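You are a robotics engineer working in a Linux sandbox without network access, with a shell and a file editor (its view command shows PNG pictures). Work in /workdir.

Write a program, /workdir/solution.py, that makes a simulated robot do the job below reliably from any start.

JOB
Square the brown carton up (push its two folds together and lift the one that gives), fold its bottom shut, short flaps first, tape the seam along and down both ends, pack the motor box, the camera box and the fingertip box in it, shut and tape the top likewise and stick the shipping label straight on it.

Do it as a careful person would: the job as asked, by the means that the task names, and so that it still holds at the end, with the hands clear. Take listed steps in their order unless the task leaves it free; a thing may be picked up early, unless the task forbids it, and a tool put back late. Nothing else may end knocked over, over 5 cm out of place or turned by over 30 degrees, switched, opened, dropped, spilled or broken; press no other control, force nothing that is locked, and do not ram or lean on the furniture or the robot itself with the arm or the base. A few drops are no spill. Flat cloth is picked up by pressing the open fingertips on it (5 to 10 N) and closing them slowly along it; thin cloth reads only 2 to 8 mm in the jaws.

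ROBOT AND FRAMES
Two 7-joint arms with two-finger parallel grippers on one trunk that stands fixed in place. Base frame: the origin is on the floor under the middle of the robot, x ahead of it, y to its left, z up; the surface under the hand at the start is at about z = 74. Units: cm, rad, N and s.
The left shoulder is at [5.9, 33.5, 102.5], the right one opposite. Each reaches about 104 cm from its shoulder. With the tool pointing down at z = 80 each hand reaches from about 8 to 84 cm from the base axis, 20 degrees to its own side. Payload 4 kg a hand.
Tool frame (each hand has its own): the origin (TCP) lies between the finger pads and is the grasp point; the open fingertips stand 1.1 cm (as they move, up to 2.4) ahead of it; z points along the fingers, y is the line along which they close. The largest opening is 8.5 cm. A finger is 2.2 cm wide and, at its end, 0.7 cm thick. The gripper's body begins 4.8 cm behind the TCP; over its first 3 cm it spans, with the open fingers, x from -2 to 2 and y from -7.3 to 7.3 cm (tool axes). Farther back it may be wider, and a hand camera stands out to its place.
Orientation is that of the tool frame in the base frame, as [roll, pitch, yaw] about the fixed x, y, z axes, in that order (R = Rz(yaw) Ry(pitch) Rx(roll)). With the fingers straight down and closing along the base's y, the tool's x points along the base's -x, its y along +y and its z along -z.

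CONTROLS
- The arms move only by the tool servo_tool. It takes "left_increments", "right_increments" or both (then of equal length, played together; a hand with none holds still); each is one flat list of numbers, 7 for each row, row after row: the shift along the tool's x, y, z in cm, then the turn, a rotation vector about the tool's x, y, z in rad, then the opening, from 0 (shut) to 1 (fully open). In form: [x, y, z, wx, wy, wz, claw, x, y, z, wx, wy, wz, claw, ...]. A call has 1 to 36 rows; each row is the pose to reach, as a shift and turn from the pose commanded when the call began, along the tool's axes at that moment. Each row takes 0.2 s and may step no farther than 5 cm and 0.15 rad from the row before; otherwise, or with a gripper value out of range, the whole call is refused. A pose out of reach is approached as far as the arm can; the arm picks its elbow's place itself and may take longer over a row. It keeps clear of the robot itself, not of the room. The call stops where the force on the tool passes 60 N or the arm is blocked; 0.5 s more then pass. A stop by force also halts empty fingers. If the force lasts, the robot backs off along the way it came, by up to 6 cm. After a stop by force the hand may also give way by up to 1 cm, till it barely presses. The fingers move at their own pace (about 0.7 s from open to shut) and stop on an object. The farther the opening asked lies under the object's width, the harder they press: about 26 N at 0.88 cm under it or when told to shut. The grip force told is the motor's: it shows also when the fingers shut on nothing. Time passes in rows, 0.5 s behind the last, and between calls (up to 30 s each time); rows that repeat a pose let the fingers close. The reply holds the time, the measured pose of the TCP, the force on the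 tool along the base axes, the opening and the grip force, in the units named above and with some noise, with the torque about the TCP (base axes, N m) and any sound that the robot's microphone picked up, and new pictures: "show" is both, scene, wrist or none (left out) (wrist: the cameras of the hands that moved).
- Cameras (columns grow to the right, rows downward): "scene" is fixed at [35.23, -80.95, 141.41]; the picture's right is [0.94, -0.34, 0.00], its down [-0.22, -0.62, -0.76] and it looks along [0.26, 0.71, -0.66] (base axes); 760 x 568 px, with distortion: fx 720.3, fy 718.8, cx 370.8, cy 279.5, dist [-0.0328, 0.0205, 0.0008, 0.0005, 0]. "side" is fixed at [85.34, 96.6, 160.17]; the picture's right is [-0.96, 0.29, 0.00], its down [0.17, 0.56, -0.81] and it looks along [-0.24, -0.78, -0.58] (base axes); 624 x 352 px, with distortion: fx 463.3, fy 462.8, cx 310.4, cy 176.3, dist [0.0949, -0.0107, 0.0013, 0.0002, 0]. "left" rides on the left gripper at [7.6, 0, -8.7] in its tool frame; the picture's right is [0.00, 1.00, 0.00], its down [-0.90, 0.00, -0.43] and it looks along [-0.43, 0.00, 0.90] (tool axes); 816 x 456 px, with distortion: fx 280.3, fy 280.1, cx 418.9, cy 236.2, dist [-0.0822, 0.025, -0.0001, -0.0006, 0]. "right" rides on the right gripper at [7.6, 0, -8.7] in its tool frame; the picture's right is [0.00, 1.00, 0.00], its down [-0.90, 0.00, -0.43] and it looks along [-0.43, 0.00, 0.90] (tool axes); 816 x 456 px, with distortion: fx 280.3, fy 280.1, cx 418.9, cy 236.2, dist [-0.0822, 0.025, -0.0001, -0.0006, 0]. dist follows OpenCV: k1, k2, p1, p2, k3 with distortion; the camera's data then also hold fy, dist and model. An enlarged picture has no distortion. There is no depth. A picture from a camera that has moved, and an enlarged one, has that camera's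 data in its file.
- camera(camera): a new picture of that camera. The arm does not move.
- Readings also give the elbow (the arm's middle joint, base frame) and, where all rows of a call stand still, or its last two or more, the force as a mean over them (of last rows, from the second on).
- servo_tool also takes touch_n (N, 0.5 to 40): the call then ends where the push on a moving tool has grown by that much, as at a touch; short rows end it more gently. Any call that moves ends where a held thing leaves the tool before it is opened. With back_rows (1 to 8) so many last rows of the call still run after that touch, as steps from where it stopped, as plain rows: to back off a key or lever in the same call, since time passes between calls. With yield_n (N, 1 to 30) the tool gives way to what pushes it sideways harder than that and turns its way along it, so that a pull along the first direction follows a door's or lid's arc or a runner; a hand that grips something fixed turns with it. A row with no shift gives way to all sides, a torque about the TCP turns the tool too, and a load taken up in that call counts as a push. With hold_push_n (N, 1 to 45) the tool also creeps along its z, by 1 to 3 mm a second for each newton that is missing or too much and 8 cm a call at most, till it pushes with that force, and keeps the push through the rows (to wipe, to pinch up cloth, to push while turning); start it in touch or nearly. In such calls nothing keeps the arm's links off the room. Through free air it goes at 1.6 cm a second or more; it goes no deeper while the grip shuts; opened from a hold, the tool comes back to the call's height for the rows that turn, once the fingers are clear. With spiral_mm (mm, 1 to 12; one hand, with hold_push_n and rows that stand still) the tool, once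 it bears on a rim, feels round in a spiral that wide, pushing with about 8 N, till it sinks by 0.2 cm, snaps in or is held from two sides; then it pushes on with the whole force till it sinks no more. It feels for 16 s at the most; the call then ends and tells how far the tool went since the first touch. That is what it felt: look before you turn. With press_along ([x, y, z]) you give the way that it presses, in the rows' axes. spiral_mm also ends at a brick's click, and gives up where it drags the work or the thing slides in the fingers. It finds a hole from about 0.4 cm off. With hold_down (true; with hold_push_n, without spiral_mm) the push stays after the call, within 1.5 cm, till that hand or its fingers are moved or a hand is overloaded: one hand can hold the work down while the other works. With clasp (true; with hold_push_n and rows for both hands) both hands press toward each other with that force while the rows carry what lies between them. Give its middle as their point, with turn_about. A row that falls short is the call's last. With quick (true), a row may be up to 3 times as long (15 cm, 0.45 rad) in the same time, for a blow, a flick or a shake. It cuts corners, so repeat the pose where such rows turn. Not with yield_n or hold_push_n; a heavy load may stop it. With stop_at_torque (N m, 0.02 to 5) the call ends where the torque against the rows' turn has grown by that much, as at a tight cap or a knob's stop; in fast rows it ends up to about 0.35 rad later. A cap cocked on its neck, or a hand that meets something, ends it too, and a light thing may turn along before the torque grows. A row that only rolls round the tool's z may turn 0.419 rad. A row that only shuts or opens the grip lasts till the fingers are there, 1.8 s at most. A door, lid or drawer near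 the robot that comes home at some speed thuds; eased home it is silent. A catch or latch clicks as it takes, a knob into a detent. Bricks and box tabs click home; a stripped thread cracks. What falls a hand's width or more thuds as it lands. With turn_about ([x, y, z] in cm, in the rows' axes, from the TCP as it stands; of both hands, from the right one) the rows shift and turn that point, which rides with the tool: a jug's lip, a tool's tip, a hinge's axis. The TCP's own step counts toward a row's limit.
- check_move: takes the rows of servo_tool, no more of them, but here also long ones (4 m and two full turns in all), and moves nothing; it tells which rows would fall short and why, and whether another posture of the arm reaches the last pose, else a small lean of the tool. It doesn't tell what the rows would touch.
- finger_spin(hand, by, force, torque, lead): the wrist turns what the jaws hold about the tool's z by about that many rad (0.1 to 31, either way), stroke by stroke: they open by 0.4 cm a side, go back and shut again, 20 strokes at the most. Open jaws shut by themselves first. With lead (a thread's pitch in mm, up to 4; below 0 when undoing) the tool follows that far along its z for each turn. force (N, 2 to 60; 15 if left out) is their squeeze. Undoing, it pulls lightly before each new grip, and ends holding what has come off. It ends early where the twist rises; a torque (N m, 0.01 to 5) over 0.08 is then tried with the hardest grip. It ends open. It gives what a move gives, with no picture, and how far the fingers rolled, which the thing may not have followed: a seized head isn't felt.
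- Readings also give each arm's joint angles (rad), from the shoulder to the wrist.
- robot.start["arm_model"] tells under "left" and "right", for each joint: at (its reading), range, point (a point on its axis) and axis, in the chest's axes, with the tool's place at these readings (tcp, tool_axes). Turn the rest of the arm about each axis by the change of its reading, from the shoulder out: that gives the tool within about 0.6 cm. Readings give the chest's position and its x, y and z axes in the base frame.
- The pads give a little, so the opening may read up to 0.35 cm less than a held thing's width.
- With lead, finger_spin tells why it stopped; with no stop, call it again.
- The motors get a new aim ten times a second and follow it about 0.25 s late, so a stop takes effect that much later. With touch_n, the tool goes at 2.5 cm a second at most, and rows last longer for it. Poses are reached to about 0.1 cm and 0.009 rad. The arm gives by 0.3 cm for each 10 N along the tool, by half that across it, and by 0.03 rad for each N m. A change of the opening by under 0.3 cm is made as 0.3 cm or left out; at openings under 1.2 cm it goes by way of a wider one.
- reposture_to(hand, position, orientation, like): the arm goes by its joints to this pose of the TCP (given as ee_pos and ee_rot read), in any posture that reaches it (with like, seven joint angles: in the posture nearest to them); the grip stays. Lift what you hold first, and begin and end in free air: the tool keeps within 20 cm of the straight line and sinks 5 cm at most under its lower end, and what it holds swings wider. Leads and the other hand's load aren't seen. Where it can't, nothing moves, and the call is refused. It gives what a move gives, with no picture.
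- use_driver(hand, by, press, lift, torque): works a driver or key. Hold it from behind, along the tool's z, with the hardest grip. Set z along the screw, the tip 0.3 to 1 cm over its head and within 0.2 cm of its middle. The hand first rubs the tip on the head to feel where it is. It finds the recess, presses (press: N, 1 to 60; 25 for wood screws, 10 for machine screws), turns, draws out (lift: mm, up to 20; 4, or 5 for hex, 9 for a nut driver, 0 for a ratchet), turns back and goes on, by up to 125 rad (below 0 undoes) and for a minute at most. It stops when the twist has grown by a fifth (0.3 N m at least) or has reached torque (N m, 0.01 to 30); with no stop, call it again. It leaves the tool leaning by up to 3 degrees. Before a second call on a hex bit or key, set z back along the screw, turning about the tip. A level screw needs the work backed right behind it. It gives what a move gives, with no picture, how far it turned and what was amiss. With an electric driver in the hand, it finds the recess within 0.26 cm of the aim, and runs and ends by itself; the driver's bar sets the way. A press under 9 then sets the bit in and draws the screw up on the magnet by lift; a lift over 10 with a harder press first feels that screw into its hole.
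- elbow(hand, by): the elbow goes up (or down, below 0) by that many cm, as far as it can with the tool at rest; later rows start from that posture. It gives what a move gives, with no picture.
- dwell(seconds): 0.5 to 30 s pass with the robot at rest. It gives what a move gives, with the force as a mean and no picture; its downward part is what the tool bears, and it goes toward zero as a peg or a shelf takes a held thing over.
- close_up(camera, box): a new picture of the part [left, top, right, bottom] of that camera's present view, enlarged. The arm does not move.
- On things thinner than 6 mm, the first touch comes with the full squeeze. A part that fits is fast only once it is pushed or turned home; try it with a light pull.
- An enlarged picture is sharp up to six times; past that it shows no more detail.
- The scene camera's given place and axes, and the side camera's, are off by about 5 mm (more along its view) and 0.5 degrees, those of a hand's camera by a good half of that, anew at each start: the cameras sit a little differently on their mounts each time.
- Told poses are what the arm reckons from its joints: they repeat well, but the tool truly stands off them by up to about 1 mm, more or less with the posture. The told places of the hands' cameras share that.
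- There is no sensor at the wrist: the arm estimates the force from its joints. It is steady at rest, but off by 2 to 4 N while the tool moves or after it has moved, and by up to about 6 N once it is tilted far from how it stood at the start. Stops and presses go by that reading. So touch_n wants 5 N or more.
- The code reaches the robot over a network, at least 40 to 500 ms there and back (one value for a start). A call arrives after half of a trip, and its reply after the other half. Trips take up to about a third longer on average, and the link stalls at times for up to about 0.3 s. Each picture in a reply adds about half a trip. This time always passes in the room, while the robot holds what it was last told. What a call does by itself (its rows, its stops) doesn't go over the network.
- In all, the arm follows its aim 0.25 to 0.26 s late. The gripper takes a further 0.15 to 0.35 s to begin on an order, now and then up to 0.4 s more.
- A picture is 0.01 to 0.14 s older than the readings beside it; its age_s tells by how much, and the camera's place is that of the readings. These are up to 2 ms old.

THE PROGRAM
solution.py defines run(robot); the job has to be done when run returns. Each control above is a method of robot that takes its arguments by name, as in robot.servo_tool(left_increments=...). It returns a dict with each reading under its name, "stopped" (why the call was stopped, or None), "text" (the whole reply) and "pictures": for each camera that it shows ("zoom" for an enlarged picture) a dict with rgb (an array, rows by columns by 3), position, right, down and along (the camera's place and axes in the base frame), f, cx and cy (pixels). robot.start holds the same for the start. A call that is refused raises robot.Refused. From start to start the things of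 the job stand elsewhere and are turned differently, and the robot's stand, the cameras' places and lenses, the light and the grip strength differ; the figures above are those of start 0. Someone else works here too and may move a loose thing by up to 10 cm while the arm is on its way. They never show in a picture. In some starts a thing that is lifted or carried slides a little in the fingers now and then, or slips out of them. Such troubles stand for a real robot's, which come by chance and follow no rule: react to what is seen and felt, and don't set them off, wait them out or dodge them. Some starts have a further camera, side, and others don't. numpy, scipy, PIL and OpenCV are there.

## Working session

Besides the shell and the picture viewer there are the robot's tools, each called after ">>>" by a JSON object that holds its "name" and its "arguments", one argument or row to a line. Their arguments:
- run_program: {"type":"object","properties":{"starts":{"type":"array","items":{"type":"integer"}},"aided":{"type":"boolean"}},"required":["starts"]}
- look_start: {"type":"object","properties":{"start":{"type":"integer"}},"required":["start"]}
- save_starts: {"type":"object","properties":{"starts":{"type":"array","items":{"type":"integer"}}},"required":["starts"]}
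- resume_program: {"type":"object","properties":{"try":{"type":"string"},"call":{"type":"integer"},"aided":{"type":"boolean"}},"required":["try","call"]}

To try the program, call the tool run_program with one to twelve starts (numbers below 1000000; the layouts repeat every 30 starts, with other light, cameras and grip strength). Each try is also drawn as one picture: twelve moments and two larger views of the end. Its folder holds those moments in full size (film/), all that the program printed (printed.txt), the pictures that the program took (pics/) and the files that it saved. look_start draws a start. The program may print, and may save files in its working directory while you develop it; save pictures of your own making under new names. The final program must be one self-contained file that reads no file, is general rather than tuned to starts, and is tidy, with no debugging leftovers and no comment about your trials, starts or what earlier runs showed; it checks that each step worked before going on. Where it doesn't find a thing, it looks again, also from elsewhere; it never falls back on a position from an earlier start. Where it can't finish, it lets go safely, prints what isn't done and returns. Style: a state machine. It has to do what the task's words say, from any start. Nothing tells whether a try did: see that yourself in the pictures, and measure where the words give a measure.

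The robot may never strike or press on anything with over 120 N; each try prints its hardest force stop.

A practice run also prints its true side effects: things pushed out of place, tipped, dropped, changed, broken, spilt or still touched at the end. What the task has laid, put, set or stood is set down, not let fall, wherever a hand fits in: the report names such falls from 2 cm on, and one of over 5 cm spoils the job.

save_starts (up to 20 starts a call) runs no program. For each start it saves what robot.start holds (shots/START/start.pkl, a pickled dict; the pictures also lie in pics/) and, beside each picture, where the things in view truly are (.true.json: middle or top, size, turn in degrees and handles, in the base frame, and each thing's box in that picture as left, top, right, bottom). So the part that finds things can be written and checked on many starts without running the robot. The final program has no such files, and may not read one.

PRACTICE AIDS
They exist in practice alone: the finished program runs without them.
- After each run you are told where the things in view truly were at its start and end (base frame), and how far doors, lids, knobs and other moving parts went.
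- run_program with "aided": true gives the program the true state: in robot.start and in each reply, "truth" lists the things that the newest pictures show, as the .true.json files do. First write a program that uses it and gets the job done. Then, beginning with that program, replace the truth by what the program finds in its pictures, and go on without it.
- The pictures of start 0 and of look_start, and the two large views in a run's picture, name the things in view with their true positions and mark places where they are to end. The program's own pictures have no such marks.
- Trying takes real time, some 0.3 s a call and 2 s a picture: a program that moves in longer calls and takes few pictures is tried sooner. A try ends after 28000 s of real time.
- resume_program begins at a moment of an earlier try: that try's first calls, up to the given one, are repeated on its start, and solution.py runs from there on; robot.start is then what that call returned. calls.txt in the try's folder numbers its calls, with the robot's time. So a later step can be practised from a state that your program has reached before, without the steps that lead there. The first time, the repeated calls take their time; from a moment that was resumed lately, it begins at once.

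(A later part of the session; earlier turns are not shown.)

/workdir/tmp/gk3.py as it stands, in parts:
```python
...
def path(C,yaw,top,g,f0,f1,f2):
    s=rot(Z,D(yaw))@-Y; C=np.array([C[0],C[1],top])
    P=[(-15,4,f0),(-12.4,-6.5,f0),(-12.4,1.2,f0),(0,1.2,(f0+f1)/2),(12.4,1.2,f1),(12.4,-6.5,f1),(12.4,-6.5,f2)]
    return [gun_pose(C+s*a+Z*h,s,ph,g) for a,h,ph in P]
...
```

>>> {"name": "run_program", "arguments": {
  "starts": [420,421,422,423,425,426,428,433,437,439,440,442],
  "aided": false
}}

```text
start 420: the program ran to its end; ended at 1072 s after 463 calls; force stops 0; side effects: none; picture: runs/068_start420/film.png
truly, at the start (base frame, cm): brown carton middle [61.8, -15.9, 74.2], turned -95.0 degrees; motor box middle [43.8, 5.2, 76.0], turned -66.0 degrees; brown carton inside top [57.3, -15.5, 83.4], turned -95.0 degrees; camera box middle [43.2, 29.3, 75.7], turned -32.0 degrees; fingertip box middle [45.1, 16.9, 75.5], turned 45.0 degrees; shipping label middle [65.6, 15.7, 81.5], turned -83.0 degrees; brown carton back bottom flap middle [50.5, -33.2, 75.2], turned to 0.0 degrees (shut 90.0, open 0.0); brown carton front bottom flap middle [52.1, -15.1, 74.2], turned to 0.0 degrees (shut 90.0, open 0.0); brown carton right bottom flap middle [50.8, -35.1, 74.5], turned to -0.0 degrees (shut 90.0, open 0.0); brown carton left bottom flap middle [52.7, -13.2, 74.9], turned to 0.0 degrees (shut 90.0, open 0.0); brown carton back wall middle [60.2, -34.0, 75.2], turned to 178.0 degrees (shut 90.0, open 0.0); brown carton right wall middle [60.0, -35.9, 74.5], turned to 2.0 degrees (shut 90.0, open 0.0); brown carton left wall middle [62.0, -14.0, 74.9], turned to 2.0 degrees (shut 90.0, open 0.0); brown carton back top flap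 middle [69.8, -34.9, 75.2], turned to 0.0 degrees (shut 90.0, open 0.0); brown carton right top flap middle [69.3, -36.7, 74.5], turned to -0.0 degrees (shut 90.0, open 0.0); brown carton left top flap middle [71.2, -14.8, 74.9], turned to 0.0 degrees (shut 90.0, open 0.0)
truly, at the end (base frame, cm): brown carton middle [57.4, -15.5, 79.2], turned -73.0 degrees; motor box middle [51.2, -13.8, 76.7], turned 17.0 degrees; brown carton inside top [48.6, -18.2, 74.8], turned -73.0 degrees; camera box middle [44.0, -16.1, 76.5], turned 17.0 degrees; fingertip box middle [51.5, -20.8, 76.2], turned 17.0 degrees; shipping label middle [51.6, -17.3, 84.5], turned -164.0 degrees; brown carton right top flap middle [50.4, -24.7, 83.9], turned to 89.9 degrees (shut 90.0, open 0.0); brown carton back top flap middle [44.2, -19.9, 84.3], turned to 90.1 degrees (shut 90.0, open 0.0); brown carton right wall middle [51.9, -29.1, 79.2], turned to 88.6 degrees (shut 90.0, open 0.0); red tape gun middle [56.0, -54.9, 76.9], turned 9.0 degrees; brown carton back wall middle [39.8, -21.3, 79.2], turned to 91.4 degrees (shut 90.0, open 0.0); brown carton front top flap middle [53.0, -16.8, 84.3], turned to 90.2 degrees (shut 90.0, open 0.0); brown carton left top flap middle [46.8, -12.1, 83.9], turned to 89.9 degrees (shut 90.0, open 0.0); masking tape middle [63.5, 32.0, 75.2], turned -90.0 degrees
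truly, parts that move: brown carton back bottom flap turns from 90 (shut) to 0 (open) degrees: 0 at the start, 0 to 90.4 on the way, 90 at the end; brown carton front bottom flap turns from 90 (shut) to 0 (open) degrees: 0 at the start, -0.1 to 90.4 on the way, 90 at the end; brown carton right bottom flap turns from 90 (shut) to 0 (open) degrees: -0 at the start, -0 to 160.9 on the way, 89.7 at the end; brown carton left bottom flap turns from 90 (shut) to 0 (open) degrees: 0 at the start, 0 to 159.9 on the way, 89.7 at the end; brown carton back wall turns from 90 (shut) to 0 (open) degrees: 178 at the start, 45 to 178 on the way, 91.4 at the end; brown carton right wall turns from 90 (shut) to 0 (open) degrees: 2 at the start, 2 to 135 on the way, 88.6 at the end; brown carton left wall turns from 90 (shut) to 0 (open) degrees: 2 at the start, 2 to 135 on the way, 88.6 at the end; brown carton back top flap turns from 90 (shut) to 0 (open) degrees: 0 at the start, 0 to 90.4 on the way, 90.1 at the end
The carton is packed, taped and labelled.

start 421: the program ran to its end; ended at 1250 s after 488 calls; force stops 0; side effects: none; picture: runs/068_start421/film.png
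truly, at the start (base frame, cm): brown carton middle [38.8, -23.9, 74.2], turned -76.0 degrees; motor box middle [30.2, 0.0, 76.0], turned -42.0 degrees; brown carton inside top [34.5, -25.0, 83.4], turned -76.0 degrees; camera box middle [30.6, 15.7, 75.7], turned 136.0 degrees; fingertip box middle [39.3, 7.1, 75.5], turned 89.0 degrees; shipping label middle [51.6, 5.5, 81.5], turned -98.0 degrees; leaflet middle [69.9, -33.0, 87.3], turned -90.0 degrees; brown carton back top flap middle [52.7, -39.1, 75.2], turned to 0.0 degrees (shut 90.0, open 0.0); brown carton right top flap middle [52.8, -41.0, 74.5], turned to -0.0 degrees (shut 90.0, open 0.0); brown carton back wall middle [43.3, -41.5, 75.2], turned to 178.0 degrees (shut 90.0, open 0.0); brown carton right wall middle [43.8, -43.4, 74.5], turned to 2.0 degrees (shut 90.0, open 0.0); label feeder middle [54.1, 5.2, 77.7], turned -98.0 degrees; brown carton back bottom flap middle [34.0, -43.9, 75.2], turned to 0.0 degrees (shut 90.0, open 0.0); brown carton right bottom flap middle [34.8, -45.7, 74.5], turned to -0.0 degrees (shut 90.0, open 0.0); masking tape middle [48.5, 22.0, 75.2], turned -90.0 degrees; red tape gun middle [40.9, -64.6, 76.9], turned 10.0 degrees
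truly, at the end (base frame, cm): brown carton middle [53.0, -15.7, 79.2], turned -74.0 degrees; motor box middle [47.1, -14.1, 76.7], turned 16.0 degrees; brown carton inside top [44.1, -18.2, 74.8], turned -74.0 degrees; camera box middle [39.1, -16.3, 76.5], turned 15.0 degrees; fingertip box middle [43.1, -22.1, 76.2], turned 15.0 degrees; shipping label middle [47.7, -17.5, 84.5], turned -165.0 degrees; brown carton right top flap middle [45.8, -24.7, 83.9], turned to 90.0 degrees (shut 90.0, open 0.0); brown carton right wall middle [47.1, -29.1, 79.2], turned to 88.8 degrees (shut 90.0, open 0.0); brown carton back top flap middle [39.7, -19.7, 84.3], turned to 90.1 degrees (shut 90.0, open 0.0); red tape gun middle [40.7, -64.6, 76.9], turned 9.0 degrees; brown carton front top flap middle [48.6, -16.9, 84.3], turned to 90.2 degrees (shut 90.0, open 0.0); brown carton back wall middle [35.2, -21.0, 79.2], turned to 91.2 degrees (shut 90.0, open 0.0); leaflet middle [69.9, -33.0, 87.3], turned -90.0 degrees; brown carton left top flap middle [42.5, -12.0, 83.9], turned to 90.0 degrees (shut 90.0, open 0.0); masking tape middle [48.5, 22.0, 75.2], turned -90.0 degrees
truly, parts that move: brown carton back top flap turns from 90 (shut) to 0 (open) degrees: 0 at the start, -0.3 to 90.4 on the way, 90.1 at the end; brown carton right top flap turns from 90 (shut) to 0 (open) degrees: -0 at the start, -0 to 114.2 on the way, 90 at the end; brown carton back wall turns from 90 (shut) to 0 (open) degrees: 178 at the start, 45 to 178 on the way, 91.2 at the end; brown carton right wall turns from 90 (shut) to 0 (open) degrees: 2 at the start, 2 to 135 on the way, 88.8 at the end; brown carton back bottom flap turns from 90 (shut) to 0 (open) degrees: 0 at the start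, 0 to 90.4 on the way, 90 at the end; brown carton right bottom flap turns from 90 (shut) to 0 (open) degrees: -0 at the start, -0 to 160.2 on the way, 89.7 at the end; brown carton front top flap turns from 90 (shut) to 0 (open) degrees: 0 at the start, 0 to 90.3 on the way, 90.2 at the end; brown carton left wall turns from 90 (shut) to 0 (open) degrees: 2 at the start, 2 to 135 on the way, 88.8 at the end
pack: the motor box has been moved
The carton is packed, taped and labelled.

start 422: the program ran to its end; ended at 1245 s after 536 calls; force stops 0; side effects: none; picture: runs/068_start422/film.png
truly, at the start (base frame, cm): brown carton middle [56.8, -9.1, 74.2], turned -109.0 degrees; motor box middle [50.8, 25.7, 76.0], turned 130.0 degrees; brown carton inside top [52.5, -7.7, 83.4], turned -109.0 degrees; camera box middle [39.9, 20.6, 75.7], turned 4.0 degrees; fingertip box middle [61.8, 22.4, 75.5], turned 180.0 degrees; shipping label middle [64.0, 13.0, 81.5], turned -90.0 degrees; brown carton left bottom flap middle [48.6, -4.4, 74.9], turned to 0.0 degrees (shut 90.0, open 0.0); brown carton front bottom flap middle [47.6, -6.1, 74.2], turned to 0.0 degrees (shut 90.0, open 0.0); brown carton back bottom flap middle [41.8, -23.3, 75.2], turned to 0.0 degrees (shut 90.0, open 0.0); masking tape middle [63.5, 32.0, 75.2], turned -90.0 degrees; label feeder middle [66.6, 13.0, 77.7], turned -90.0 degrees; brown carton right bottom flap middle [41.5, -25.2, 74.5], turned to -0.0 degrees (shut 90.0, open 0.0); brown carton left wall middle [57.4, -7.3, 74.9], turned to 2.0 degrees (shut 90.0, open 0.0); brown carton back wall middle [51.0, -26.4, 75.2], turned to 178.0 degrees (shut 90.0, open 0.0); brown carton right wall middle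 [50.3, -28.2, 74.5], turned to 2.0 degrees (shut 90.0, open 0.0); brown carton left top flap middle [66.2, -10.3, 74.9], turned to 0.0 degrees (shut 90.0, open 0.0)
truly, at the end (base frame, cm): brown carton middle [57.6, -15.5, 79.2], turned -74.0 degrees; motor box middle [51.7, -13.7, 76.7], turned 16.0 degrees; brown carton inside top [48.7, -18.1, 74.8], turned -74.0 degrees; camera box middle [44.2, -15.8, 76.5], turned 16.0 degrees; fingertip box middle [47.8, -21.7, 76.2], turned -165.0 degrees; shipping label middle [52.4, -16.9, 84.5], turned -160.0 degrees; brown carton right top flap middle [50.5, -24.5, 83.9], turned to 89.9 degrees (shut 90.0, open 0.0); brown carton right wall middle [51.8, -29.0, 79.2], turned to 89.1 degrees (shut 90.0, open 0.0); brown carton back top flap middle [44.3, -19.6, 84.3], turned to 90.1 degrees (shut 90.0, open 0.0); red tape gun middle [55.8, -54.5, 76.9], turned 9.0 degrees; brown carton back wall middle [39.8, -20.8, 79.2], turned to 90.9 degrees (shut 90.0, open 0.0); brown carton front top flap middle [53.2, -16.8, 84.3], turned to 90.1 degrees (shut 90.0, open 0.0); brown carton left top flap middle [47.0, -11.9, 83.9], turned to 89.9 degrees (shut 90.0, open 0.0); masking tape middle [63.5, 32.0, 75.2], turned -90.0 degrees
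truly, parts that move: brown carton left bottom flap turns from 90 (shut) to 0 (open) degrees: 0 at the start, 0 to 158.4 on the way, 89.7 at the end; brown carton front bottom flap turns from 90 (shut) to 0 (open) degrees: 0 at the start, -0.1 to 90.5 on the way, 90 at the end; brown carton back bottom flap turns from 90 (shut) to 0 (open) degrees: 0 at the start, 0 to 90.5 on the way, 90 at the end; brown carton right bottom flap turns from 90 (shut) to 0 (open) degrees: -0 at the start, -0 to 163.1 on the way, 89.7 at the end; brown carton left wall turns from 90 (shut) to 0 (open) degrees: 2 at the start, 2 to 135 on the way, 89.1 at the end; brown carton back wall turns from 90 (shut) to 0 (open) degrees: 178 at the start, 45 to 178 on the way, 90.9 at the end; brown carton right wall turns from 90 (shut) to 0 (open) degrees: 2 at the start, 2 to 135 on the way, 89.1 at the end; brown carton left top flap turns from 90 (shut) to 0 (open) degrees: 0 at the start, 0 to 111.7 on the way, 89.9 at the end
return_gun: the right arm has no way to do it
The gun has slipped from the jaws.
turn: stopped in row 1 (left hand): the held thing left the tool; the commanded pose is now the measured one
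The carton is packed, taped and labelled.

start 423: the program ran to its end; ended at 1148 s after 462 calls; force stops 0; side effects: none; picture: runs/068_start423/film.png
truly, at the start (base frame, cm): brown carton middle [59.2, -23.9, 74.2], turned -88.0 degrees; motor box middle [39.1, 3.6, 76.0], turned -106.0 degrees; brown carton inside top [54.7, -24.1, 83.4], turned -88.0 degrees; camera box middle [43.4, 16.1, 75.7], turned 116.0 degrees; fingertip box middle [51.5, -2.5, 75.5], turned 63.0 degrees; shipping label middle [64.0, 3.0, 81.5], turned -90.0 degrees; label feeder middle [66.6, 3.0, 77.7], turned -90.0 degrees; brown carton back bottom flap middle [50.2, -42.5, 75.2], turned to 0.0 degrees (shut 90.0, open 0.0); brown carton right bottom flap middle [50.6, -44.4, 74.5], turned to -0.0 degrees (shut 90.0, open 0.0); masking tape middle [63.5, 22.0, 75.2], turned -90.0 degrees; brown carton back wall middle [59.9, -42.1, 75.2], turned to 178.0 degrees (shut 90.0, open 0.0); brown carton right wall middle [59.9, -44.0, 74.5], turned to 2.0 degrees (shut 90.0, open 0.0); brown carton front bottom flap middle [49.5, -24.3, 74.2], turned to 0.0 degrees (shut 90.0, open 0.0); brown carton left bottom flap middle [49.8, -22.4, 74.9], turned to 0.0 degrees (shut 90.0, open 0.0); brown carton left wall middle [59.1, -22.0, 74.9], turned to 2.0 degrees (shut 90.0, open 0.0); brown carton back top flap middle [69.5, -41.7, 75.2], turned to 0.0 degrees (shut 90.0, open 0.0)
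truly, at the end (base frame, cm): brown carton middle [55.7, -22.0, 79.2], turned -80.0 degrees; motor box middle [49.8, -19.6, 76.7], turned -169.0 degrees; brown carton inside top [46.6, -23.6, 74.8], turned -80.0 degrees; camera box middle [41.7, -21.1, 76.5], turned 11.0 degrees; fingertip box middle [45.1, -27.2, 76.2], turned 11.0 degrees; shipping label middle [50.3, -23.3, 84.5], turned -168.0 degrees; brown carton right top flap middle [47.7, -30.3, 83.9], turned to 89.9 degrees (shut 90.0, open 0.0); brown carton back top flap middle [42.0, -24.9, 84.3], turned to 90.1 degrees (shut 90.0, open 0.0); brown carton right wall middle [48.6, -34.9, 79.2], turned to 88.6 degrees (shut 90.0, open 0.0); brown carton front top flap middle [51.1, -22.8, 84.3], turned to 90.2 degrees (shut 90.0, open 0.0); brown carton back wall middle [37.5, -25.7, 79.2], turned to 91.4 degrees (shut 90.0, open 0.0); brown carton left top flap middle [45.5, -17.4, 83.9], turned to 89.9 degrees (shut 90.0, open 0.0); red tape gun middle [56.5, -64.7, 76.9], turned 10.0 degrees; brown carton back bottom flap middle [42.0, -24.9, 74.2], turned to 90.0 degrees (shut 90.0, open 0.0)
truly, parts that move: brown carton back bottom flap turns from 90 (shut) to 0 (open) degrees: 0 at the start, 0 to 90.5 on the way, 90 at the end; brown carton right bottom flap turns from 90 (shut) to 0 (open) degrees: -0 at the start, -0 to 164 on the way, 89.7 at the end; brown carton back wall turns from 90 (shut) to 0 (open) degrees: 178 at the start, 45 to 178 on the way, 91.4 at the end; brown carton right wall turns from 90 (shut) to 0 (open) degrees: 2 at the start, 2 to 135 on the way, 88.6 at the end; brown carton front bottom flap turns from 90 (shut) to 0 (open) degrees: 0 at the start, 0 to 90.4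 on the way, 90 at the end; brown carton left bottom flap turns from 90 (shut) to 0 (open) degrees: 0 at the start, 0 to 155.2 on the way, 89.7 at the end; brown carton left wall turns from 90 (shut) to 0 (open) degrees: 2 at the start, 2 to 135 on the way, 88.6 at the end; brown carton back top flap turns from 90 (shut) to 0 (open) degrees: 0 at the start, -0.7 to 90.4 on the way, 90.1 at the end
The carton is packed, taped and labelled.

start 425: the program ran to its end; ended at 1280 s after 486 calls; force stops 0; side effects: none; picture: runs/068_start425/film.png
truly, at the start (base frame, cm): brown carton middle [41.4, -24.5, 74.2], turned -79.0 degrees; motor box middle [36.3, 6.5, 76.0], turned 38.0 degrees; brown carton inside top [37.0, -25.4, 83.4], turned -79.0 degrees; camera box middle [44.8, 17.2, 75.7], turned 98.0 degrees; fingertip box middle [38.1, -4.6, 75.5], turned -24.0 degrees; shipping label middle [49.1, 0.4, 81.5], turned -85.0 degrees; label feeder middle [51.7, 0.6, 77.7], turned -85.0 degrees; masking tape middle [58.5, 22.0, 75.2], turned -90.0 degrees; brown carton back wall middle [45.0, -42.3, 75.2], turned to 178.0 degrees (shut 90.0, open 0.0); brown carton back bottom flap middle [35.5, -44.2, 75.2], turned to 0.0 degrees (shut 90.0, open 0.0); brown carton right wall middle [45.4, -44.2, 74.5], turned to 2.0 degrees (shut 90.0, open 0.0); brown carton left wall middle [41.0, -22.6, 74.9], turned to 2.0 degrees (shut 90.0, open 0.0); brown carton back top flap middle [54.5, -40.4, 75.2], turned to 0.0 degrees (shut 90.0, open 0.0); brown carton right bottom flap middle [36.2, -46.0, 74.5], turned to -0.0 degrees (shut 90.0, open 0.0); brown carton left bottom flap middle [31.9, -24.4, 74.9], turned to 0.0 degrees (shut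 90.0, open 0.0); brown carton front bottom flap middle [31.9, -26.4, 74.2], turned to 0.0 degrees (shut 90.0, open 0.0)
truly, at the end (base frame, cm): brown carton middle [57.0, -20.8, 79.2], turned -72.0 degrees; motor box middle [50.8, -19.3, 76.7], turned 18.0 degrees; brown carton inside top [48.1, -23.6, 74.8], turned -72.0 degrees; camera box middle [43.1, -21.8, 76.5], turned -162.0 degrees; fingertip box middle [47.1, -27.4, 76.2], turned 18.0 degrees; shipping label middle [51.6, -23.0, 84.5], turned -163.0 degrees; brown carton right top flap middle [50.1, -30.2, 83.9], turned to 89.9 degrees (shut 90.0, open 0.0); brown carton back top flap middle [43.9, -25.6, 84.3], turned to 90.1 degrees (shut 90.0, open 0.0); brown carton right wall middle [51.6, -34.6, 79.2], turned to 87.9 degrees (shut 90.0, open 0.0); brown carton back wall middle [39.5, -27.0, 79.2], turned to 92.1 degrees (shut 90.0, open 0.0); brown carton front top flap middle [52.6, -22.2, 84.3], turned to 90.2 degrees (shut 90.0, open 0.0); brown carton left top flap middle [46.4, -17.6, 83.9], turned to 89.9 degrees (shut 90.0, open 0.0); red tape gun middle [51.2, -64.9, 76.9], turned 9.0 degrees; brown carton back bottom flap middle [43.9, -25.6, 74.2], turned to 90.0 degrees (shut 90.0, open 0.0)
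truly, parts that move: brown carton back wall turns from 90 (shut) to 0 (open) degrees: 178 at the start, 45 to 178 on the way, 92.1 at the end; brown carton back bottom flap turns from 90 (shut) to 0 (open) degrees: 0 at the start, 0 to 90.4 on the way, 90 at the end; brown carton right wall turns from 90 (shut) to 0 (open) degrees: 2 at the start, 2 to 135 on the way, 87.9 at the end; brown carton left wall turns from 90 (shut) to 0 (open) degrees: 2 at the start, 2 to 135 on the way, 87.9 at the end; brown carton back top flap turns from 90 (shut) to 0 (open) degrees: 0 at the start, -0.4 to 90.3 on the way, 90.1 at the end; brown carton right bottom flap turns from 90 (shut) to 0 (open) degrees: -0 at the start, -0 to 161.1 on the way, 89.7 at the end; brown carton left bottom flap turns from 90 (shut) to 0 (open) degrees: 0 at the start, 0 to 159.8 on the way, 89.7 at the end; brown carton front bottom flap turns from 90 (shut) to 0 (open) degrees: 0 at the start, -0.1 to 90.4 on the way, 90 at the end
pack: the camera box has been moved
The carton is packed, taped and labelled.

start 426: the program ran to its end; ended at 987 s after 446 calls; force stops 0; side effects: none; picture: runs/068_start426/film.png
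truly, at the start (base frame, cm): brown carton middle [52.1, -26.3, 74.2], turned -96.0 degrees; motor box middle [39.3, -1.8, 76.0], turned -77.0 degrees; brown carton inside top [47.6, -25.8, 83.4], turned -96.0 degrees; camera box middle [49.5, 2.5, 75.7], turned 138.0 degrees; fingertip box middle [52.8, -8.1, 75.5], turned -162.0 degrees; shipping label middle [65.5, -2.0, 81.5], turned -56.0 degrees; brown carton left bottom flap middle [43.0, -23.5, 74.9], turned to 0.0 degrees (shut 90.0, open 0.0); brown carton front bottom flap middle [42.4, -25.3, 74.2], turned to 0.0 degrees (shut 90.0, open 0.0); brown carton back bottom flap middle [40.6, -43.4, 75.2], turned to 0.0 degrees (shut 90.0, open 0.0); brown carton left wall middle [52.2, -24.4, 74.9], turned to 2.0 degrees (shut 90.0, open 0.0); brown carton back wall middle [50.3, -44.4, 75.2], turned to 178.0 degrees (shut 90.0, open 0.0); brown carton left top flap middle [61.5, -25.3, 74.9], turned to 0.0 degrees (shut 90.0, open 0.0); brown carton front top flap middle [61.7, -27.2, 74.2], turned to 0.0 degrees (shut 90.0, open 0.0); brown carton back top flap middle [59.9, -45.3, 75.2], turned to 0.0 degrees (shut 90.0, open 0.0)
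truly, at the end (base frame, cm): brown carton middle [56.0, -26.3, 79.2], turned -80.0 degrees; motor box middle [50.6, -24.1, 76.7], turned -172.0 degrees; brown carton inside top [46.9, -27.9, 74.8], turned -80.0 degrees; camera box middle [42.8, -25.4, 76.5], turned -171.0 degrees; fingertip box middle [49.7, -31.1, 76.2], turned -171.0 degrees; shipping label middle [50.6, -27.3, 84.5], turned -170.0 degrees; brown carton right top flap middle [47.9, -34.6, 83.9], turned to 90.0 degrees (shut 90.0, open 0.0); brown carton back top flap middle [42.4, -29.2, 84.3], turned to 90.2 degrees (shut 90.0, open 0.0); brown carton right wall middle [48.8, -39.2, 79.2], turned to 88.4 degrees (shut 90.0, open 0.0); brown carton front top flap middle [51.5, -27.1, 84.3], turned to 90.2 degrees (shut 90.0, open 0.0); brown carton back wall middle [37.8, -30.0, 79.2], turned to 91.6 degrees (shut 90.0, open 0.0); brown carton left top flap middle [45.9, -21.6, 83.9], turned to 90.0 degrees (shut 90.0, open 0.0); brown carton back bottom flap middle [42.4, -29.2, 74.2], turned to 90.0 degrees (shut 90.0, open 0.0); brown carton front bottom flap middle [51.5, -27.1, 74.2], turned to 90.0 degrees (shut 90.0, open 0.0); brown carton left wall middle [45.0, -17.1, 79.2], turned to 88.4 degrees (shut 90.0, open 0.0); brown carton left bottom flap middle [45.9, -21.6, 74.5], turned to 89.7 degrees (shut 90.0, open 0.0)
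truly, parts that move: brown carton left bottom flap turns from 90 (shut) to 0 (open) degrees: 0 at the start, 0 to 161.4 on the way, 89.7 at the end; brown carton front bottom flap turns from 90 (shut) to 0 (open) degrees: 0 at the start, -1.2 to 90.4 on the way, 90 at the end; brown carton back bottom flap turns from 90 (shut) to 0 (open) degrees: 0 at the start, -1.5 to 90.3 on the way, 90 at the end; brown carton left wall turns from 90 (shut) to 0 (open) degrees: 2 at the start, 2 to 135 on the way, 88.4 at the end; brown carton back wall turns from 90 (shut) to 0 (open) degrees: 178 at the start, 45 to 178 on the way, 91.6 at the end; brown carton left top flap turns from 90 (shut) to 0 (open) degrees: 0 at the start, 0 to 113.8 on the way, 90 at the end; brown carton front top flap turns from 90 (shut) to 0 (open) degrees: 0 at the start, 0 to 90.3 on the way, 90.2 at the end; brown carton back top flap turns from 90 (shut) to 0 (open) degrees: 0 at the start, 0 to 90.4 on the way, 90.2 at the end
The carton is packed, taped and labelled.

start 428: the program ran to its end; ended at 1245 s after 482 calls; force stops 0; side effects: none; picture: runs/068_start428/film.png
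truly, at the start (base frame, cm): brown carton middle [60.7, -20.5, 74.2], turned -94.0 degrees; motor box middle [42.6, -2.2, 76.0], turned -47.0 degrees; brown carton inside top [56.2, -20.2, 83.4], turned -94.0 degrees; camera box middle [44.3, 13.9, 75.7], turned -29.0 degrees; fingertip box middle [52.8, -1.9, 75.5], turned -92.0 degrees; shipping label middle [64.1, -0.6, 81.5], turned -95.0 degrees; brown carton back bottom flap middle [49.6, -37.9, 75.2], turned to 0.0 degrees (shut 90.0, open 0.0); brown carton back wall middle [59.3, -38.7, 75.2], turned to 178.0 degrees (shut 90.0, open 0.0); brown carton right bottom flap middle [49.9, -39.9, 74.5], turned to -0.0 degrees (shut 90.0, open 0.0); brown carton right wall middle [59.1, -40.6, 74.5], turned to 2.0 degrees (shut 90.0, open 0.0); brown carton back top flap middle [68.9, -39.4, 75.2], turned to 0.0 degrees (shut 90.0, open 0.0); brown carton right top flap middle [68.4, -41.3, 74.5], turned to -0.0 degrees (shut 90.0, open 0.0); red tape gun middle [55.9, -64.6, 76.9], turned 10.0 degrees; label feeder middle [66.7, -0.9, 77.7], turned -95.0 degrees; brown carton front bottom flap middle [51.0, -19.8, 74.2], turned to 0.0 degrees (shut 90.0, open 0.0); masking tape middle [63.5, 22.0, 75.2], turned -90.0 degrees
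truly, at the end (base frame, cm): brown carton middle [55.7, -24.2, 79.2], turned -79.0 degrees; motor box middle [49.8, -22.2, 76.7], turned 11.0 degrees; brown carton inside top [46.6, -25.9, 74.8], turned -79.0 degrees; camera box middle [41.9, -23.6, 76.5], turned 11.0 degrees; fingertip box middle [45.4, -29.7, 76.2], turned -169.0 degrees; shipping label middle [50.1, -25.5, 84.5], turned -169.0 degrees; brown carton right top flap middle [47.8, -32.7, 83.9], turned to 89.9 degrees (shut 90.0, open 0.0); brown carton back top flap middle [42.1, -27.4, 84.3], turned to 90.1 degrees (shut 90.0, open 0.0); brown carton right wall middle [48.8, -37.2, 79.2], turned to 88.3 degrees (shut 90.0, open 0.0); brown carton front top flap middle [51.2, -25.1, 84.3], turned to 90.2 degrees (shut 90.0, open 0.0); brown carton back wall middle [37.6, -28.2, 79.2], turned to 91.7 degrees (shut 90.0, open 0.0); brown carton left top flap middle [45.5, -19.7, 83.9], turned to 89.9 degrees (shut 90.0, open 0.0); brown carton back bottom flap middle [42.1, -27.4, 74.2], turned to 90.0 degrees (shut 90.0, open 0.0); red tape gun middle [56.0, -64.6, 76.9], turned 10.0 degrees; brown carton front bottom flap middle [51.2, -25.1, 74.2], turned to 90.0 degrees (shut 90.0, open 0.0)
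truly, parts that move: brown carton back bottom flap turns from 90 (shut) to 0 (open) degrees: 0 at the start, 0 to 90.4 on the way, 90 at the end; brown carton back wall turns from 90 (shut) to 0 (open) degrees: 178 at the start, 45 to 178 on the way, 91.7 at the end; brown carton right bottom flap turns from 90 (shut) to 0 (open) degrees: -0 at the start, -0 to 162.7 on the way, 89.7 at the end; brown carton right wall turns from 90 (shut) to 0 (open) degrees: 2 at the start, 2 to 135 on the way, 88.3 at the end; brown carton back top flap turns from 90 (shut) to 0 (open) degrees: 0 at the start, -0.3 to 90.4 on the way, 90.1 at the end; brown carton right top flap turns from 90 (shut) to 0 (open) degrees: -0 at the start, -0 to 114.1 on the way, 89.9 at the end; brown carton front bottom flap turns from 90 (shut) to 0 (open) degrees: 0 at the start, -0.1 to 90.3 on the way, 90 at the end; brown carton left bottom flap turns from 90 (shut) to 0 (open) degrees: 0 at the start, 0 to 156.2 on the way, 89.7 at the end
The carton is packed, taped and labelled.

start 433: the program ran to its end; ended at 1059 s after 456 calls; force stops 0; side effects: none; picture: runs/068_start433/film.png
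truly, at the start (base frame, cm): brown carton middle [42.5, -15.9, 74.2], turned -90.0 degrees; motor box middle [30.8, 0.1, 76.0], turned 112.0 degrees; brown carton inside top [38.0, -15.9, 83.4], turned -90.0 degrees; camera box middle [29.5, 16.9, 75.7], turned 8.0 degrees; fingertip box middle [42.0, 16.0, 75.5], turned -117.0 degrees; shipping label middle [54.0, 8.0, 81.5], turned -90.0 degrees; label feeder middle [56.6, 8.0, 77.7], turned -90.0 degrees; brown carton back wall middle [42.5, -34.1, 75.2], turned to 178.0 degrees (shut 90.0, open 0.0); brown carton back top flap middle [52.2, -34.1, 75.2], turned to 0.0 degrees (shut 90.0, open 0.0); brown carton right wall middle [42.5, -36.0, 74.5], turned to 2.0 degrees (shut 90.0, open 0.0); brown carton right top flap middle [51.8, -36.0, 74.5], turned to -0.0 degrees (shut 90.0, open 0.0); brown carton back bottom flap middle [32.8, -34.1, 75.2], turned to 0.0 degrees (shut 90.0, open 0.0); brown carton right bottom flap middle [33.2, -36.0, 74.5], turned to -0.0 degrees (shut 90.0, open 0.0); masking tape middle [53.5, 27.0, 75.2], turned -90.0 degrees; brown carton left wall middle [42.5, -14.0, 74.9], turned to 2.0 degrees (shut 90.0, open 0.0); brown carton front top flap middle [52.2, -15.9, 74.2], turned to 0.0 degrees (shut 90.0, open 0.0)
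truly, at the end (base frame, cm): brown carton middle [57.8, -17.5, 79.2], turned -76.0 degrees; motor box middle [51.7, -15.7, 76.7], turned -166.0 degrees; brown carton inside top [48.8, -19.9, 74.8], turned -76.0 degrees; camera box middle [43.9, -17.8, 76.5], turned 15.0 degrees; fingertip box middle [47.5, -23.7, 76.2], turned -166.0 degrees; shipping label middle [52.4, -19.3, 84.5], turned -165.0 degrees; brown carton right top flap middle [50.4, -26.6, 83.9], turned to 89.9 degrees (shut 90.0, open 0.0); brown carton back top flap middle [44.5, -21.6, 84.3], turned to 90.1 degrees (shut 90.0, open 0.0); brown carton right wall middle [51.7, -31.0, 79.2], turned to 87.9 degrees (shut 90.0, open 0.0); red tape gun middle [45.9, -59.8, 76.9], turned 9.0 degrees; brown carton back wall middle [40.0, -22.8, 79.2], turned to 92.1 degrees (shut 90.0, open 0.0); brown carton front top flap middle [53.3, -18.7, 84.3], turned to 90.2 degrees (shut 90.0, open 0.0); masking tape middle [53.5, 27.0, 75.2], turned -90.0 degrees; brown carton left top flap middle [47.4, -13.8, 83.9], turned to 89.9 degrees (shut 90.0, open 0.0)
truly, parts that move: brown carton back wall turns from 90 (shut) to 0 (open) degrees: 178 at the start, 45 to 178 on the way, 92.1 at the end; brown carton back top flap turns from 90 (shut) to 0 (open) degrees: 0 at the start, 0 to 90.3 on the way, 90.1 at the end; brown carton right wall turns from 90 (shut) to 0 (open) degrees: 2 at the start, 2 to 135 on the way, 87.9 at the end; brown carton right top flap turns from 90 (shut) to 0 (open) degrees: -0 at the start, -0 to 113.8 on the way, 89.9 at the end; brown carton back bottom flap turns from 90 (shut) to 0 (open) degrees: 0 at the start, -0.5 to 90.4 on the way, 90 at the end; brown carton right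 bottom flap turns from 90 (shut) to 0 (open) degrees: -0 at the start, -0 to 161.9 on the way, 89.7 at the end; brown carton left wall turns from 90 (shut) to 0 (open) degrees: 2 at the start, 2 to 135 on the way, 87.9 at the end; brown carton front top flap turns from 90 (shut) to 0 (open) degrees: 0 at the start, 0 to 90.3 on the way, 90.2 at the end
The carton is packed, taped and labelled.

start 437: the program ran to its end; ended at 993 s after 446 calls; force stops 0; side effects: none; picture: runs/068_start437/film.png
truly, at the start (base frame, cm): brown carton middle [47.5, -15.9, 74.2], turned -90.0 degrees; motor box middle [34.8, 15.4, 76.0], turned -173.0 degrees; brown carton inside top [43.0, -15.9, 83.4], turned -90.0 degrees; camera box middle [37.1, 24.5, 75.7], turned 124.0 degrees; fingertip box middle [47.4, 11.3, 75.5], turned -44.0 degrees; shipping label middle [59.0, 8.0, 81.5], turned -90.0 degrees; brown carton back wall middle [47.5, -34.1, 75.2], turned to 178.0 degrees (shut 90.0, open 0.0); brown carton right wall middle [47.5, -36.0, 74.5], turned to 2.0 degrees (shut 90.0, open 0.0); brown carton back top flap middle [57.2, -34.1, 75.2], turned to 0.0 degrees (shut 90.0, open 0.0); brown carton back bottom flap middle [37.8, -34.1, 75.2], turned to 0.0 degrees (shut 90.0, open 0.0); brown carton left wall middle [47.5, -14.0, 74.9], turned to 2.0 degrees (shut 90.0, open 0.0); brown carton right top flap middle [56.8, -36.0, 74.5], turned to -0.0 degrees (shut 90.0, open 0.0); brown carton right bottom flap middle [38.2, -36.0, 74.5], turned to -0.0 degrees (shut 90.0, open 0.0); brown carton left top flap middle [56.8, -14.0, 74.9], turned to 0.0 degrees (shut 90.0, open 0.0); brown carton left bottom flap middle [38.2, -14.0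, 74.9], turned to 0.0 degrees (shut 90.0, open 0.0); brown carton front top flap middle [57.2, -15.9, 74.2], turned to 0.0 degrees (shut 90.0, open 0.0)
truly, at the end (base frame, cm): brown carton middle [57.7, -15.4, 79.2], turned -75.0 degrees; motor box middle [51.9, -13.7, 76.7], turned -165.0 degrees; brown carton inside top [48.8, -17.8, 74.8], turned -75.0 degrees; camera box middle [43.9, -15.8, 76.5], turned 15.0 degrees; fingertip box middle [47.8, -21.6, 76.2], turned -165.0 degrees; shipping label middle [52.2, -17.0, 84.5], turned -165.0 degrees; brown carton right top flap middle [50.5, -24.4, 83.9], turned to 90.0 degrees (shut 90.0, open 0.0); brown carton right wall middle [51.8, -28.8, 79.2], turned to 88.7 degrees (shut 90.0, open 0.0); brown carton back top flap middle [44.4, -19.4, 84.3], turned to 90.2 degrees (shut 90.0, open 0.0); red tape gun middle [50.8, -59.6, 76.9], turned 10.0 degrees; brown carton back wall middle [39.9, -20.7, 79.2], turned to 91.3 degrees (shut 90.0, open 0.0); brown carton front top flap middle [53.2, -16.6, 84.3], turned to 90.2 degrees (shut 90.0, open 0.0); brown carton right bottom flap middle [50.5, -24.4, 74.5], turned to 89.7 degrees (shut 90.0, open 0.0); masking tape middle [58.5, 27.0, 75.2], turned -90.0 degrees; brown carton left top flap middle [47.1, -11.7, 83.9], turned to 90.0 degrees (shut 90.0, open 0.0)
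truly, parts that move: brown carton back wall turns from 90 (shut) to 0 (open) degrees: 178 at the start, 45 to 178 on the way, 91.3 at the end; brown carton right wall turns from 90 (shut) to 0 (open) degrees: 2 at the start, 2 to 135 on the way, 88.7 at the end; brown carton back top flap turns from 90 (shut) to 0 (open) degrees: 0 at the start, -0.6 to 90.4 on the way, 90.2 at the end; brown carton back bottom flap turns from 90 (shut) to 0 (open) degrees: 0 at the start, 0 to 90.4 on the way, 90 at the end; brown carton left wall turns from 90 (shut) to 0 (open) degrees: 2 at the start, 2 to 135 on the way, 88.7 at the end; brown carton right top flap turns from 90 (shut) to 0 (open) degrees: -0 at the start, -0 to 113.3 on the way, 90 at the end; brown carton right bottom flap turns from 90 (shut) to 0 (open) degrees: -0 at the start, -0 to 161.3 on the way, 89.7 at the end; brown carton left top flap turns from 90 (shut) to 0 (open) degrees: 0 at the start, 0 to 113.2 on the way, 90 at the end
The carton is packed, taped and labelled.

start 439: the program ran to its end; ended at 1189 s after 489 calls; force stops 0; side effects: none; picture: runs/068_start439/film.png
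truly, at the start (base frame, cm): brown carton middle [42.1, -11.9, 74.2], turned -80.0 degrees; motor box middle [33.7, 23.0, 76.0], turned 0.0 degrees; brown carton inside top [37.7, -12.7, 83.4], turned -80.0 degrees; camera box middle [36.1, 5.2, 75.7], turned -113.0 degrees; fingertip box middle [43.4, 16.2, 75.5], turned 57.0 degrees; shipping label middle [53.8, 11.5, 81.5], turned -77.0 degrees; brown carton back wall middle [45.2, -29.9, 75.2], turned to 178.0 degrees (shut 90.0, open 0.0); brown carton back top flap middle [54.7, -28.2, 75.2], turned to 0.0 degrees (shut 90.0, open 0.0); brown carton right top flap middle [54.7, -30.2, 74.5], turned to -0.0 degrees (shut 90.0, open 0.0); brown carton right wall middle [45.5, -31.8, 74.5], turned to 2.0 degrees (shut 90.0, open 0.0); brown carton front top flap middle [51.7, -10.3, 74.2], turned to 0.0 degrees (shut 90.0, open 0.0); brown carton back bottom flap middle [35.6, -31.5, 75.2], turned to 0.0 degrees (shut 90.0, open 0.0); brown carton left top flap middle [51.0, -8.5, 74.9], turned to 0.0 degrees (shut 90.0, open 0.0); brown carton left wall middle [41.8, -10.1, 74.9], turned to 2.0 degrees (shut 90.0, open 0.0); brown carton right bottom flap middle [36.3, -33.3, 74.5], turned to -0.0 degrees (shut 90.0, open 0.0); leaflet middle [77.1, -23.3, 87.3], turned -86.0 degrees
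truly, at the end (base frame, cm): brown carton middle [57.6, -15.4, 79.2], turned -74.0 degrees; motor box middle [51.8, -13.8, 76.7], turned 17.0 degrees; brown carton inside top [48.6, -18.0, 74.8], turned -74.0 degrees; camera box middle [43.8, -16.2, 76.5], turned -164.0 degrees; fingertip box middle [47.8, -21.8, 76.2], turned 16.0 degrees; shipping label middle [52.5, -17.1, 84.5], turned -163.0 degrees; brown carton right top flap middle [50.4, -24.5, 83.9], turned to 89.9 degrees (shut 90.0, open 0.0); red tape gun middle [45.9, -54.8, 76.9], turned 9.0 degrees; brown carton right wall middle [51.7, -28.9, 79.2], turned to 88.6 degrees (shut 90.0, open 0.0); brown carton back top flap middle [44.3, -19.7, 84.3], turned to 90.1 degrees (shut 90.0, open 0.0); masking tape middle [53.5, 32.0, 75.2], turned -90.0 degrees; brown carton back wall middle [39.8, -20.9, 79.2], turned to 91.4 degrees (shut 90.0, open 0.0); brown carton front top flap middle [53.1, -16.7, 84.3], turned to 90.2 degrees (shut 90.0, open 0.0); pen pot middle [47.5, -72.0, 78.9], turned -90.0 degrees; brown carton right bottom flap middle [50.4, -24.5, 74.5], turned to 89.7 degrees (shut 90.0, open 0.0); brown carton left top flap middle [47.0, -11.8, 83.9], turned to 89.9 degrees (shut 90.0, open 0.0)
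truly, parts that move: brown carton back wall turns from 90 (shut) to 0 (open) degrees: 178 at the start, 45 to 178 on the way, 91.4 at the end; brown carton back top flap turns from 90 (shut) to 0 (open) degrees: 0 at the start, -0.2 to 90.4 on the way, 90.1 at the end; brown carton right top flap turns from 90 (shut) to 0 (open) degrees: -0 at the start, -0 to 113.7 on the way, 89.9 at the end; brown carton right wall turns from 90 (shut) to 0 (open) degrees: 2 at the start, 2 to 135 on the way, 88.6 at the end; brown carton front top flap turns from 90 (shut) to 0 (open) degrees: 0 at the start, 0 to 90.3 on the way, 90.2 at the end; brown carton back bottom flap turns from 90 (shut) to 0 (open) degrees: 0 at the start, 0 to 90.4 on the way, 90 at the end; brown carton left top flap turns from 90 (shut) to 0 (open) degrees: 0 at the start, 0 to 112.6 on the way, 89.9 at the end; brown carton left wall turns from 90 (shut) to 0 (open) degrees: 2 at the start, 2 to 135 on the way, 88.6 at the end
The carton is packed, taped and labelled.

start 440: the program ran to its end; ended at 1019 s after 459 calls; force stops 0; side effects: none; picture: runs/068_start440/film.png
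truly, at the start (base frame, cm): brown carton middle [48.6, -19.6, 74.2], turned -92.0 degrees; motor box middle [37.1, 8.0, 76.0], turned -82.0 degrees; brown carton inside top [44.1, -19.4, 83.4], turned -92.0 degrees; camera box middle [50.1, 12.0, 75.7], turned -98.0 degrees; fingertip box middle [52.5, 1.1, 75.5], turned -172.0 degrees; shipping label middle [65.0, -0.4, 81.5], turned -112.0 degrees; masking tape middle [63.5, 22.0, 75.2], turned -90.0 degrees; label feeder middle [67.4, -1.4, 77.7], turned -112.0 degrees; brown carton back wall middle [48.0, -37.7, 75.2], turned to 178.0 degrees (shut 90.0, open 0.0); brown carton back bottom flap middle [38.3, -37.4, 75.2], turned to 0.0 degrees (shut 90.0, open 0.0); brown carton left wall middle [48.6, -17.6, 74.9], turned to 2.0 degrees (shut 90.0, open 0.0); brown carton right wall middle [47.9, -39.7, 74.5], turned to 2.0 degrees (shut 90.0, open 0.0); brown carton left bottom flap middle [39.3, -17.4, 74.9], turned to 0.0 degrees (shut 90.0, open 0.0); brown carton right bottom flap middle [38.7, -39.4, 74.5], turned to -0.0 degrees (shut 90.0, open 0.0); brown carton front bottom flap middle [38.9, -19.3, 74.2], turned to 0.0 degrees (shut 90.0, open 0.0); brown carton back top flap middle [57.7, -38.0, 75.2], turned to 0.0 degrees (shut 90.0, open 0.0)
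truly, at the end (base frame, cm): brown carton middle [57.3, -19.2, 79.2], turned -73.0 degrees; motor box middle [51.2, -17.6, 76.7], turned -168.0 degrees; brown carton inside top [48.4, -21.9, 74.8], turned -73.0 degrees; camera box middle [43.2, -20.1, 76.5], turned 17.0 degrees; fingertip box middle [47.5, -25.6, 76.2], turned -163.0 degrees; shipping label middle [51.9, -20.9, 84.5], turned -163.0 degrees; brown carton right top flap middle [50.2, -28.5, 83.9], turned to 90.0 degrees (shut 90.0, open 0.0); brown carton back top flap middle [44.1, -23.8, 84.3], turned to 90.1 degrees (shut 90.0, open 0.0); brown carton right wall middle [51.7, -32.9, 79.2], turned to 87.9 degrees (shut 90.0, open 0.0); brown carton back wall middle [39.7, -25.1, 79.2], turned to 92.1 degrees (shut 90.0, open 0.0); brown carton front top flap middle [52.9, -20.5, 84.3], turned to 90.2 degrees (shut 90.0, open 0.0); brown carton left top flap middle [46.8, -15.8, 83.9], turned to 90.0 degrees (shut 90.0, open 0.0); red tape gun middle [56.0, -64.6, 76.9], turned 9.0 degrees; brown carton back bottom flap middle [44.1, -23.8, 74.2], turned to 90.0 degrees (shut 90.0, open 0.0)
truly, parts that move: brown carton back wall turns from 90 (shut) to 0 (open) degrees: 178 at the start, 45 to 178 on the way, 92.1 at the end; brown carton back bottom flap turns from 90 (shut) to 0 (open) degrees: 0 at the start, -1.5 to 90.4 on the way, 90 at the end; brown carton left wall turns from 90 (shut) to 0 (open) degrees: 2 at the start, 2 to 135 on the way, 87.9 at the end; brown carton right wall turns from 90 (shut) to 0 (open) degrees: 2 at the start, 2 to 135 on the way, 87.9 at the end; brown carton left bottom flap turns from 90 (shut) to 0 (open) degrees: 0 at the start, 0 to 158.9 on the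 way, 89.7 at the end; brown carton right bottom flap turns from 90 (shut) to 0 (open) degrees: -0 at the start, -0 to 162.1 on the way, 89.7 at the end; brown carton front bottom flap turns from 90 (shut) to 0 (open) degrees: 0 at the start, -1.5 to 90.3 on the way, 90 at the end; brown carton back top flap turns from 90 (shut) to 0 (open) degrees: 0 at the start, -0.8 to 90.3 on the way, 90.1 at the end
The carton is packed, taped and labelled.

start 442: the program ran to its end; ended at 1000 s after 459 calls; force stops 0; side effects: none; picture: runs/068_start442/film.png
truly, at the start (base frame, cm): brown carton middle [41.7, -20.8, 74.2], turned -69.0 degrees; motor box middle [30.7, -2.8, 76.0], turned 20.0 degrees; brown carton inside top [37.5, -22.4, 83.4], turned -69.0 degrees; camera box middle [40.6, 13.4, 75.7], turned 158.0 degrees; fingertip box middle [44.9, 3.4, 75.5], turned 12.0 degrees; shipping label middle [56.2, 0.6, 81.5], turned -97.0 degrees; brown carton back wall middle [48.2, -37.8, 75.2], turned to 178.0 degrees (shut 90.0, open 0.0); brown carton left wall middle [41.0, -19.0, 74.9], turned to 2.0 degrees (shut 90.0, open 0.0); brown carton right wall middle [48.9, -39.6, 74.5], turned to 2.0 degrees (shut 90.0, open 0.0); brown carton back top flap middle [57.3, -34.3, 75.2], turned to 0.0 degrees (shut 90.0, open 0.0); brown carton back bottom flap middle [39.2, -41.2, 75.2], turned to 0.0 degrees (shut 90.0, open 0.0); brown carton left top flap middle [49.7, -15.7, 74.9], turned to 0.0 degrees (shut 90.0, open 0.0); brown carton front top flap middle [50.7, -17.3, 74.2], turned to 0.0 degrees (shut 90.0, open 0.0); brown carton right top flap middle [57.6, -36.2, 74.5], turned to -0.0 degrees (shut 90.0, open 0.0);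 brown carton left bottom flap middle [32.3, -22.3, 74.9], turned to 0.0 degrees (shut 90.0, open 0.0); brown carton right bottom flap middle [40.2, -42.9, 74.5], turned to -0.0 degrees (shut 90.0, open 0.0)
truly, at the end (base frame, cm): brown carton middle [57.9, -23.5, 79.2], turned -75.0 degrees; motor box middle [52.1, -21.8, 76.7], turned 14.0 degrees; brown carton inside top [48.9, -25.9, 74.8], turned -75.0 degrees; camera box middle [44.2, -23.8, 76.5], turned -165.0 degrees; fingertip box middle [47.9, -29.6, 76.2], turned 14.0 degrees; shipping label middle [52.4, -25.3, 84.5], turned -165.0 degrees; brown carton right top flap middle [50.5, -32.6, 83.9], turned to 89.9 degrees (shut 90.0, open 0.0); brown carton back top flap middle [44.5, -27.7, 84.3], turned to 90.1 degrees (shut 90.0, open 0.0); brown carton right wall middle [51.8, -37.0, 79.2], turned to 88.1 degrees (shut 90.0, open 0.0); brown carton front top flap middle [53.4, -24.7, 84.3], turned to 90.1 degrees (shut 90.0, open 0.0); brown carton back wall middle [40.1, -28.9, 79.2], turned to 91.9 degrees (shut 90.0, open 0.0); brown carton left top flap middle [47.4, -19.8, 83.9], turned to 89.9 degrees (shut 90.0, open 0.0); brown carton back bottom flap middle [44.5, -27.7, 74.2], turned to 90.0 degrees (shut 90.0, open 0.0); red tape gun middle [45.8, -69.8, 76.9], turned 9.0 degrees; brown carton front bottom flap middle [53.4, -24.7, 74.2], turned to 90.0 degrees (shut 90.0, open 0.0)
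truly, parts that move: brown carton back wall turns from 90 (shut) to 0 (open) degrees: 178 at the start, 45 to 178 on the way, 91.9 at the end; brown carton left wall turns from 90 (shut) to 0 (open) degrees: 2 at the start, 2 to 135 on the way, 88.1 at the end; brown carton right wall turns from 90 (shut) to 0 (open) degrees: 2 at the start, 2 to 135 on the way, 88.1 at the end; brown carton back top flap turns from 90 (shut) to 0 (open) degrees: 0 at the start, 0 to 90.3 on the way, 90.1 at the end; brown carton back bottom flap turns from 90 (shut) to 0 (open) degrees: 0 at the start, 0 to 90.4 on the way, 90 at the end; brown carton left top flap turns from 90 (shut) to 0 (open) degrees: 0 at the start, 0 to 113.2 on the way, 89.9 at the end; brown carton front top flap turns from 90 (shut) to 0 (open) degrees: 0 at the start, 0 to 90.3 on the way, 90.1 at the end; brown carton right top flap turns from 90 (shut) to 0 (open) degrees: -0 at the start, -0 to 113.8 on the way, 89.9 at the end
The carton is packed, taped and labelled.
```

```bash
cd /workdir; cat > tmp/ends.py <<'E'
import cv2,glob,numpy as np,os
ims=[]
for d in sorted(glob.glob('runs/068_start*')):
    row=[]
    for h in ('left','right'):
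        f=sorted(glob.glob(d+'/pics/*_%s.png'%h),key=lambda f:int(os.path.basename(f).split('_')[0]))[-1]
        im=cv2.imread(f)[30:400,230:600]; im=cv2.resize(im,(270,270)); row.append(im)
    im=np.hstack(row); cv2.putText(im,d[-3:],(5,22),0,.7,(0,0,255),2); ims.append(im)
cv2.imwrite('tmp/o.png',np.vstack([np.hstack(ims[i:i+3]) for i in range(0,12,3)]))
E
python3 tmp/ends.py
```

```text
(no output)
```

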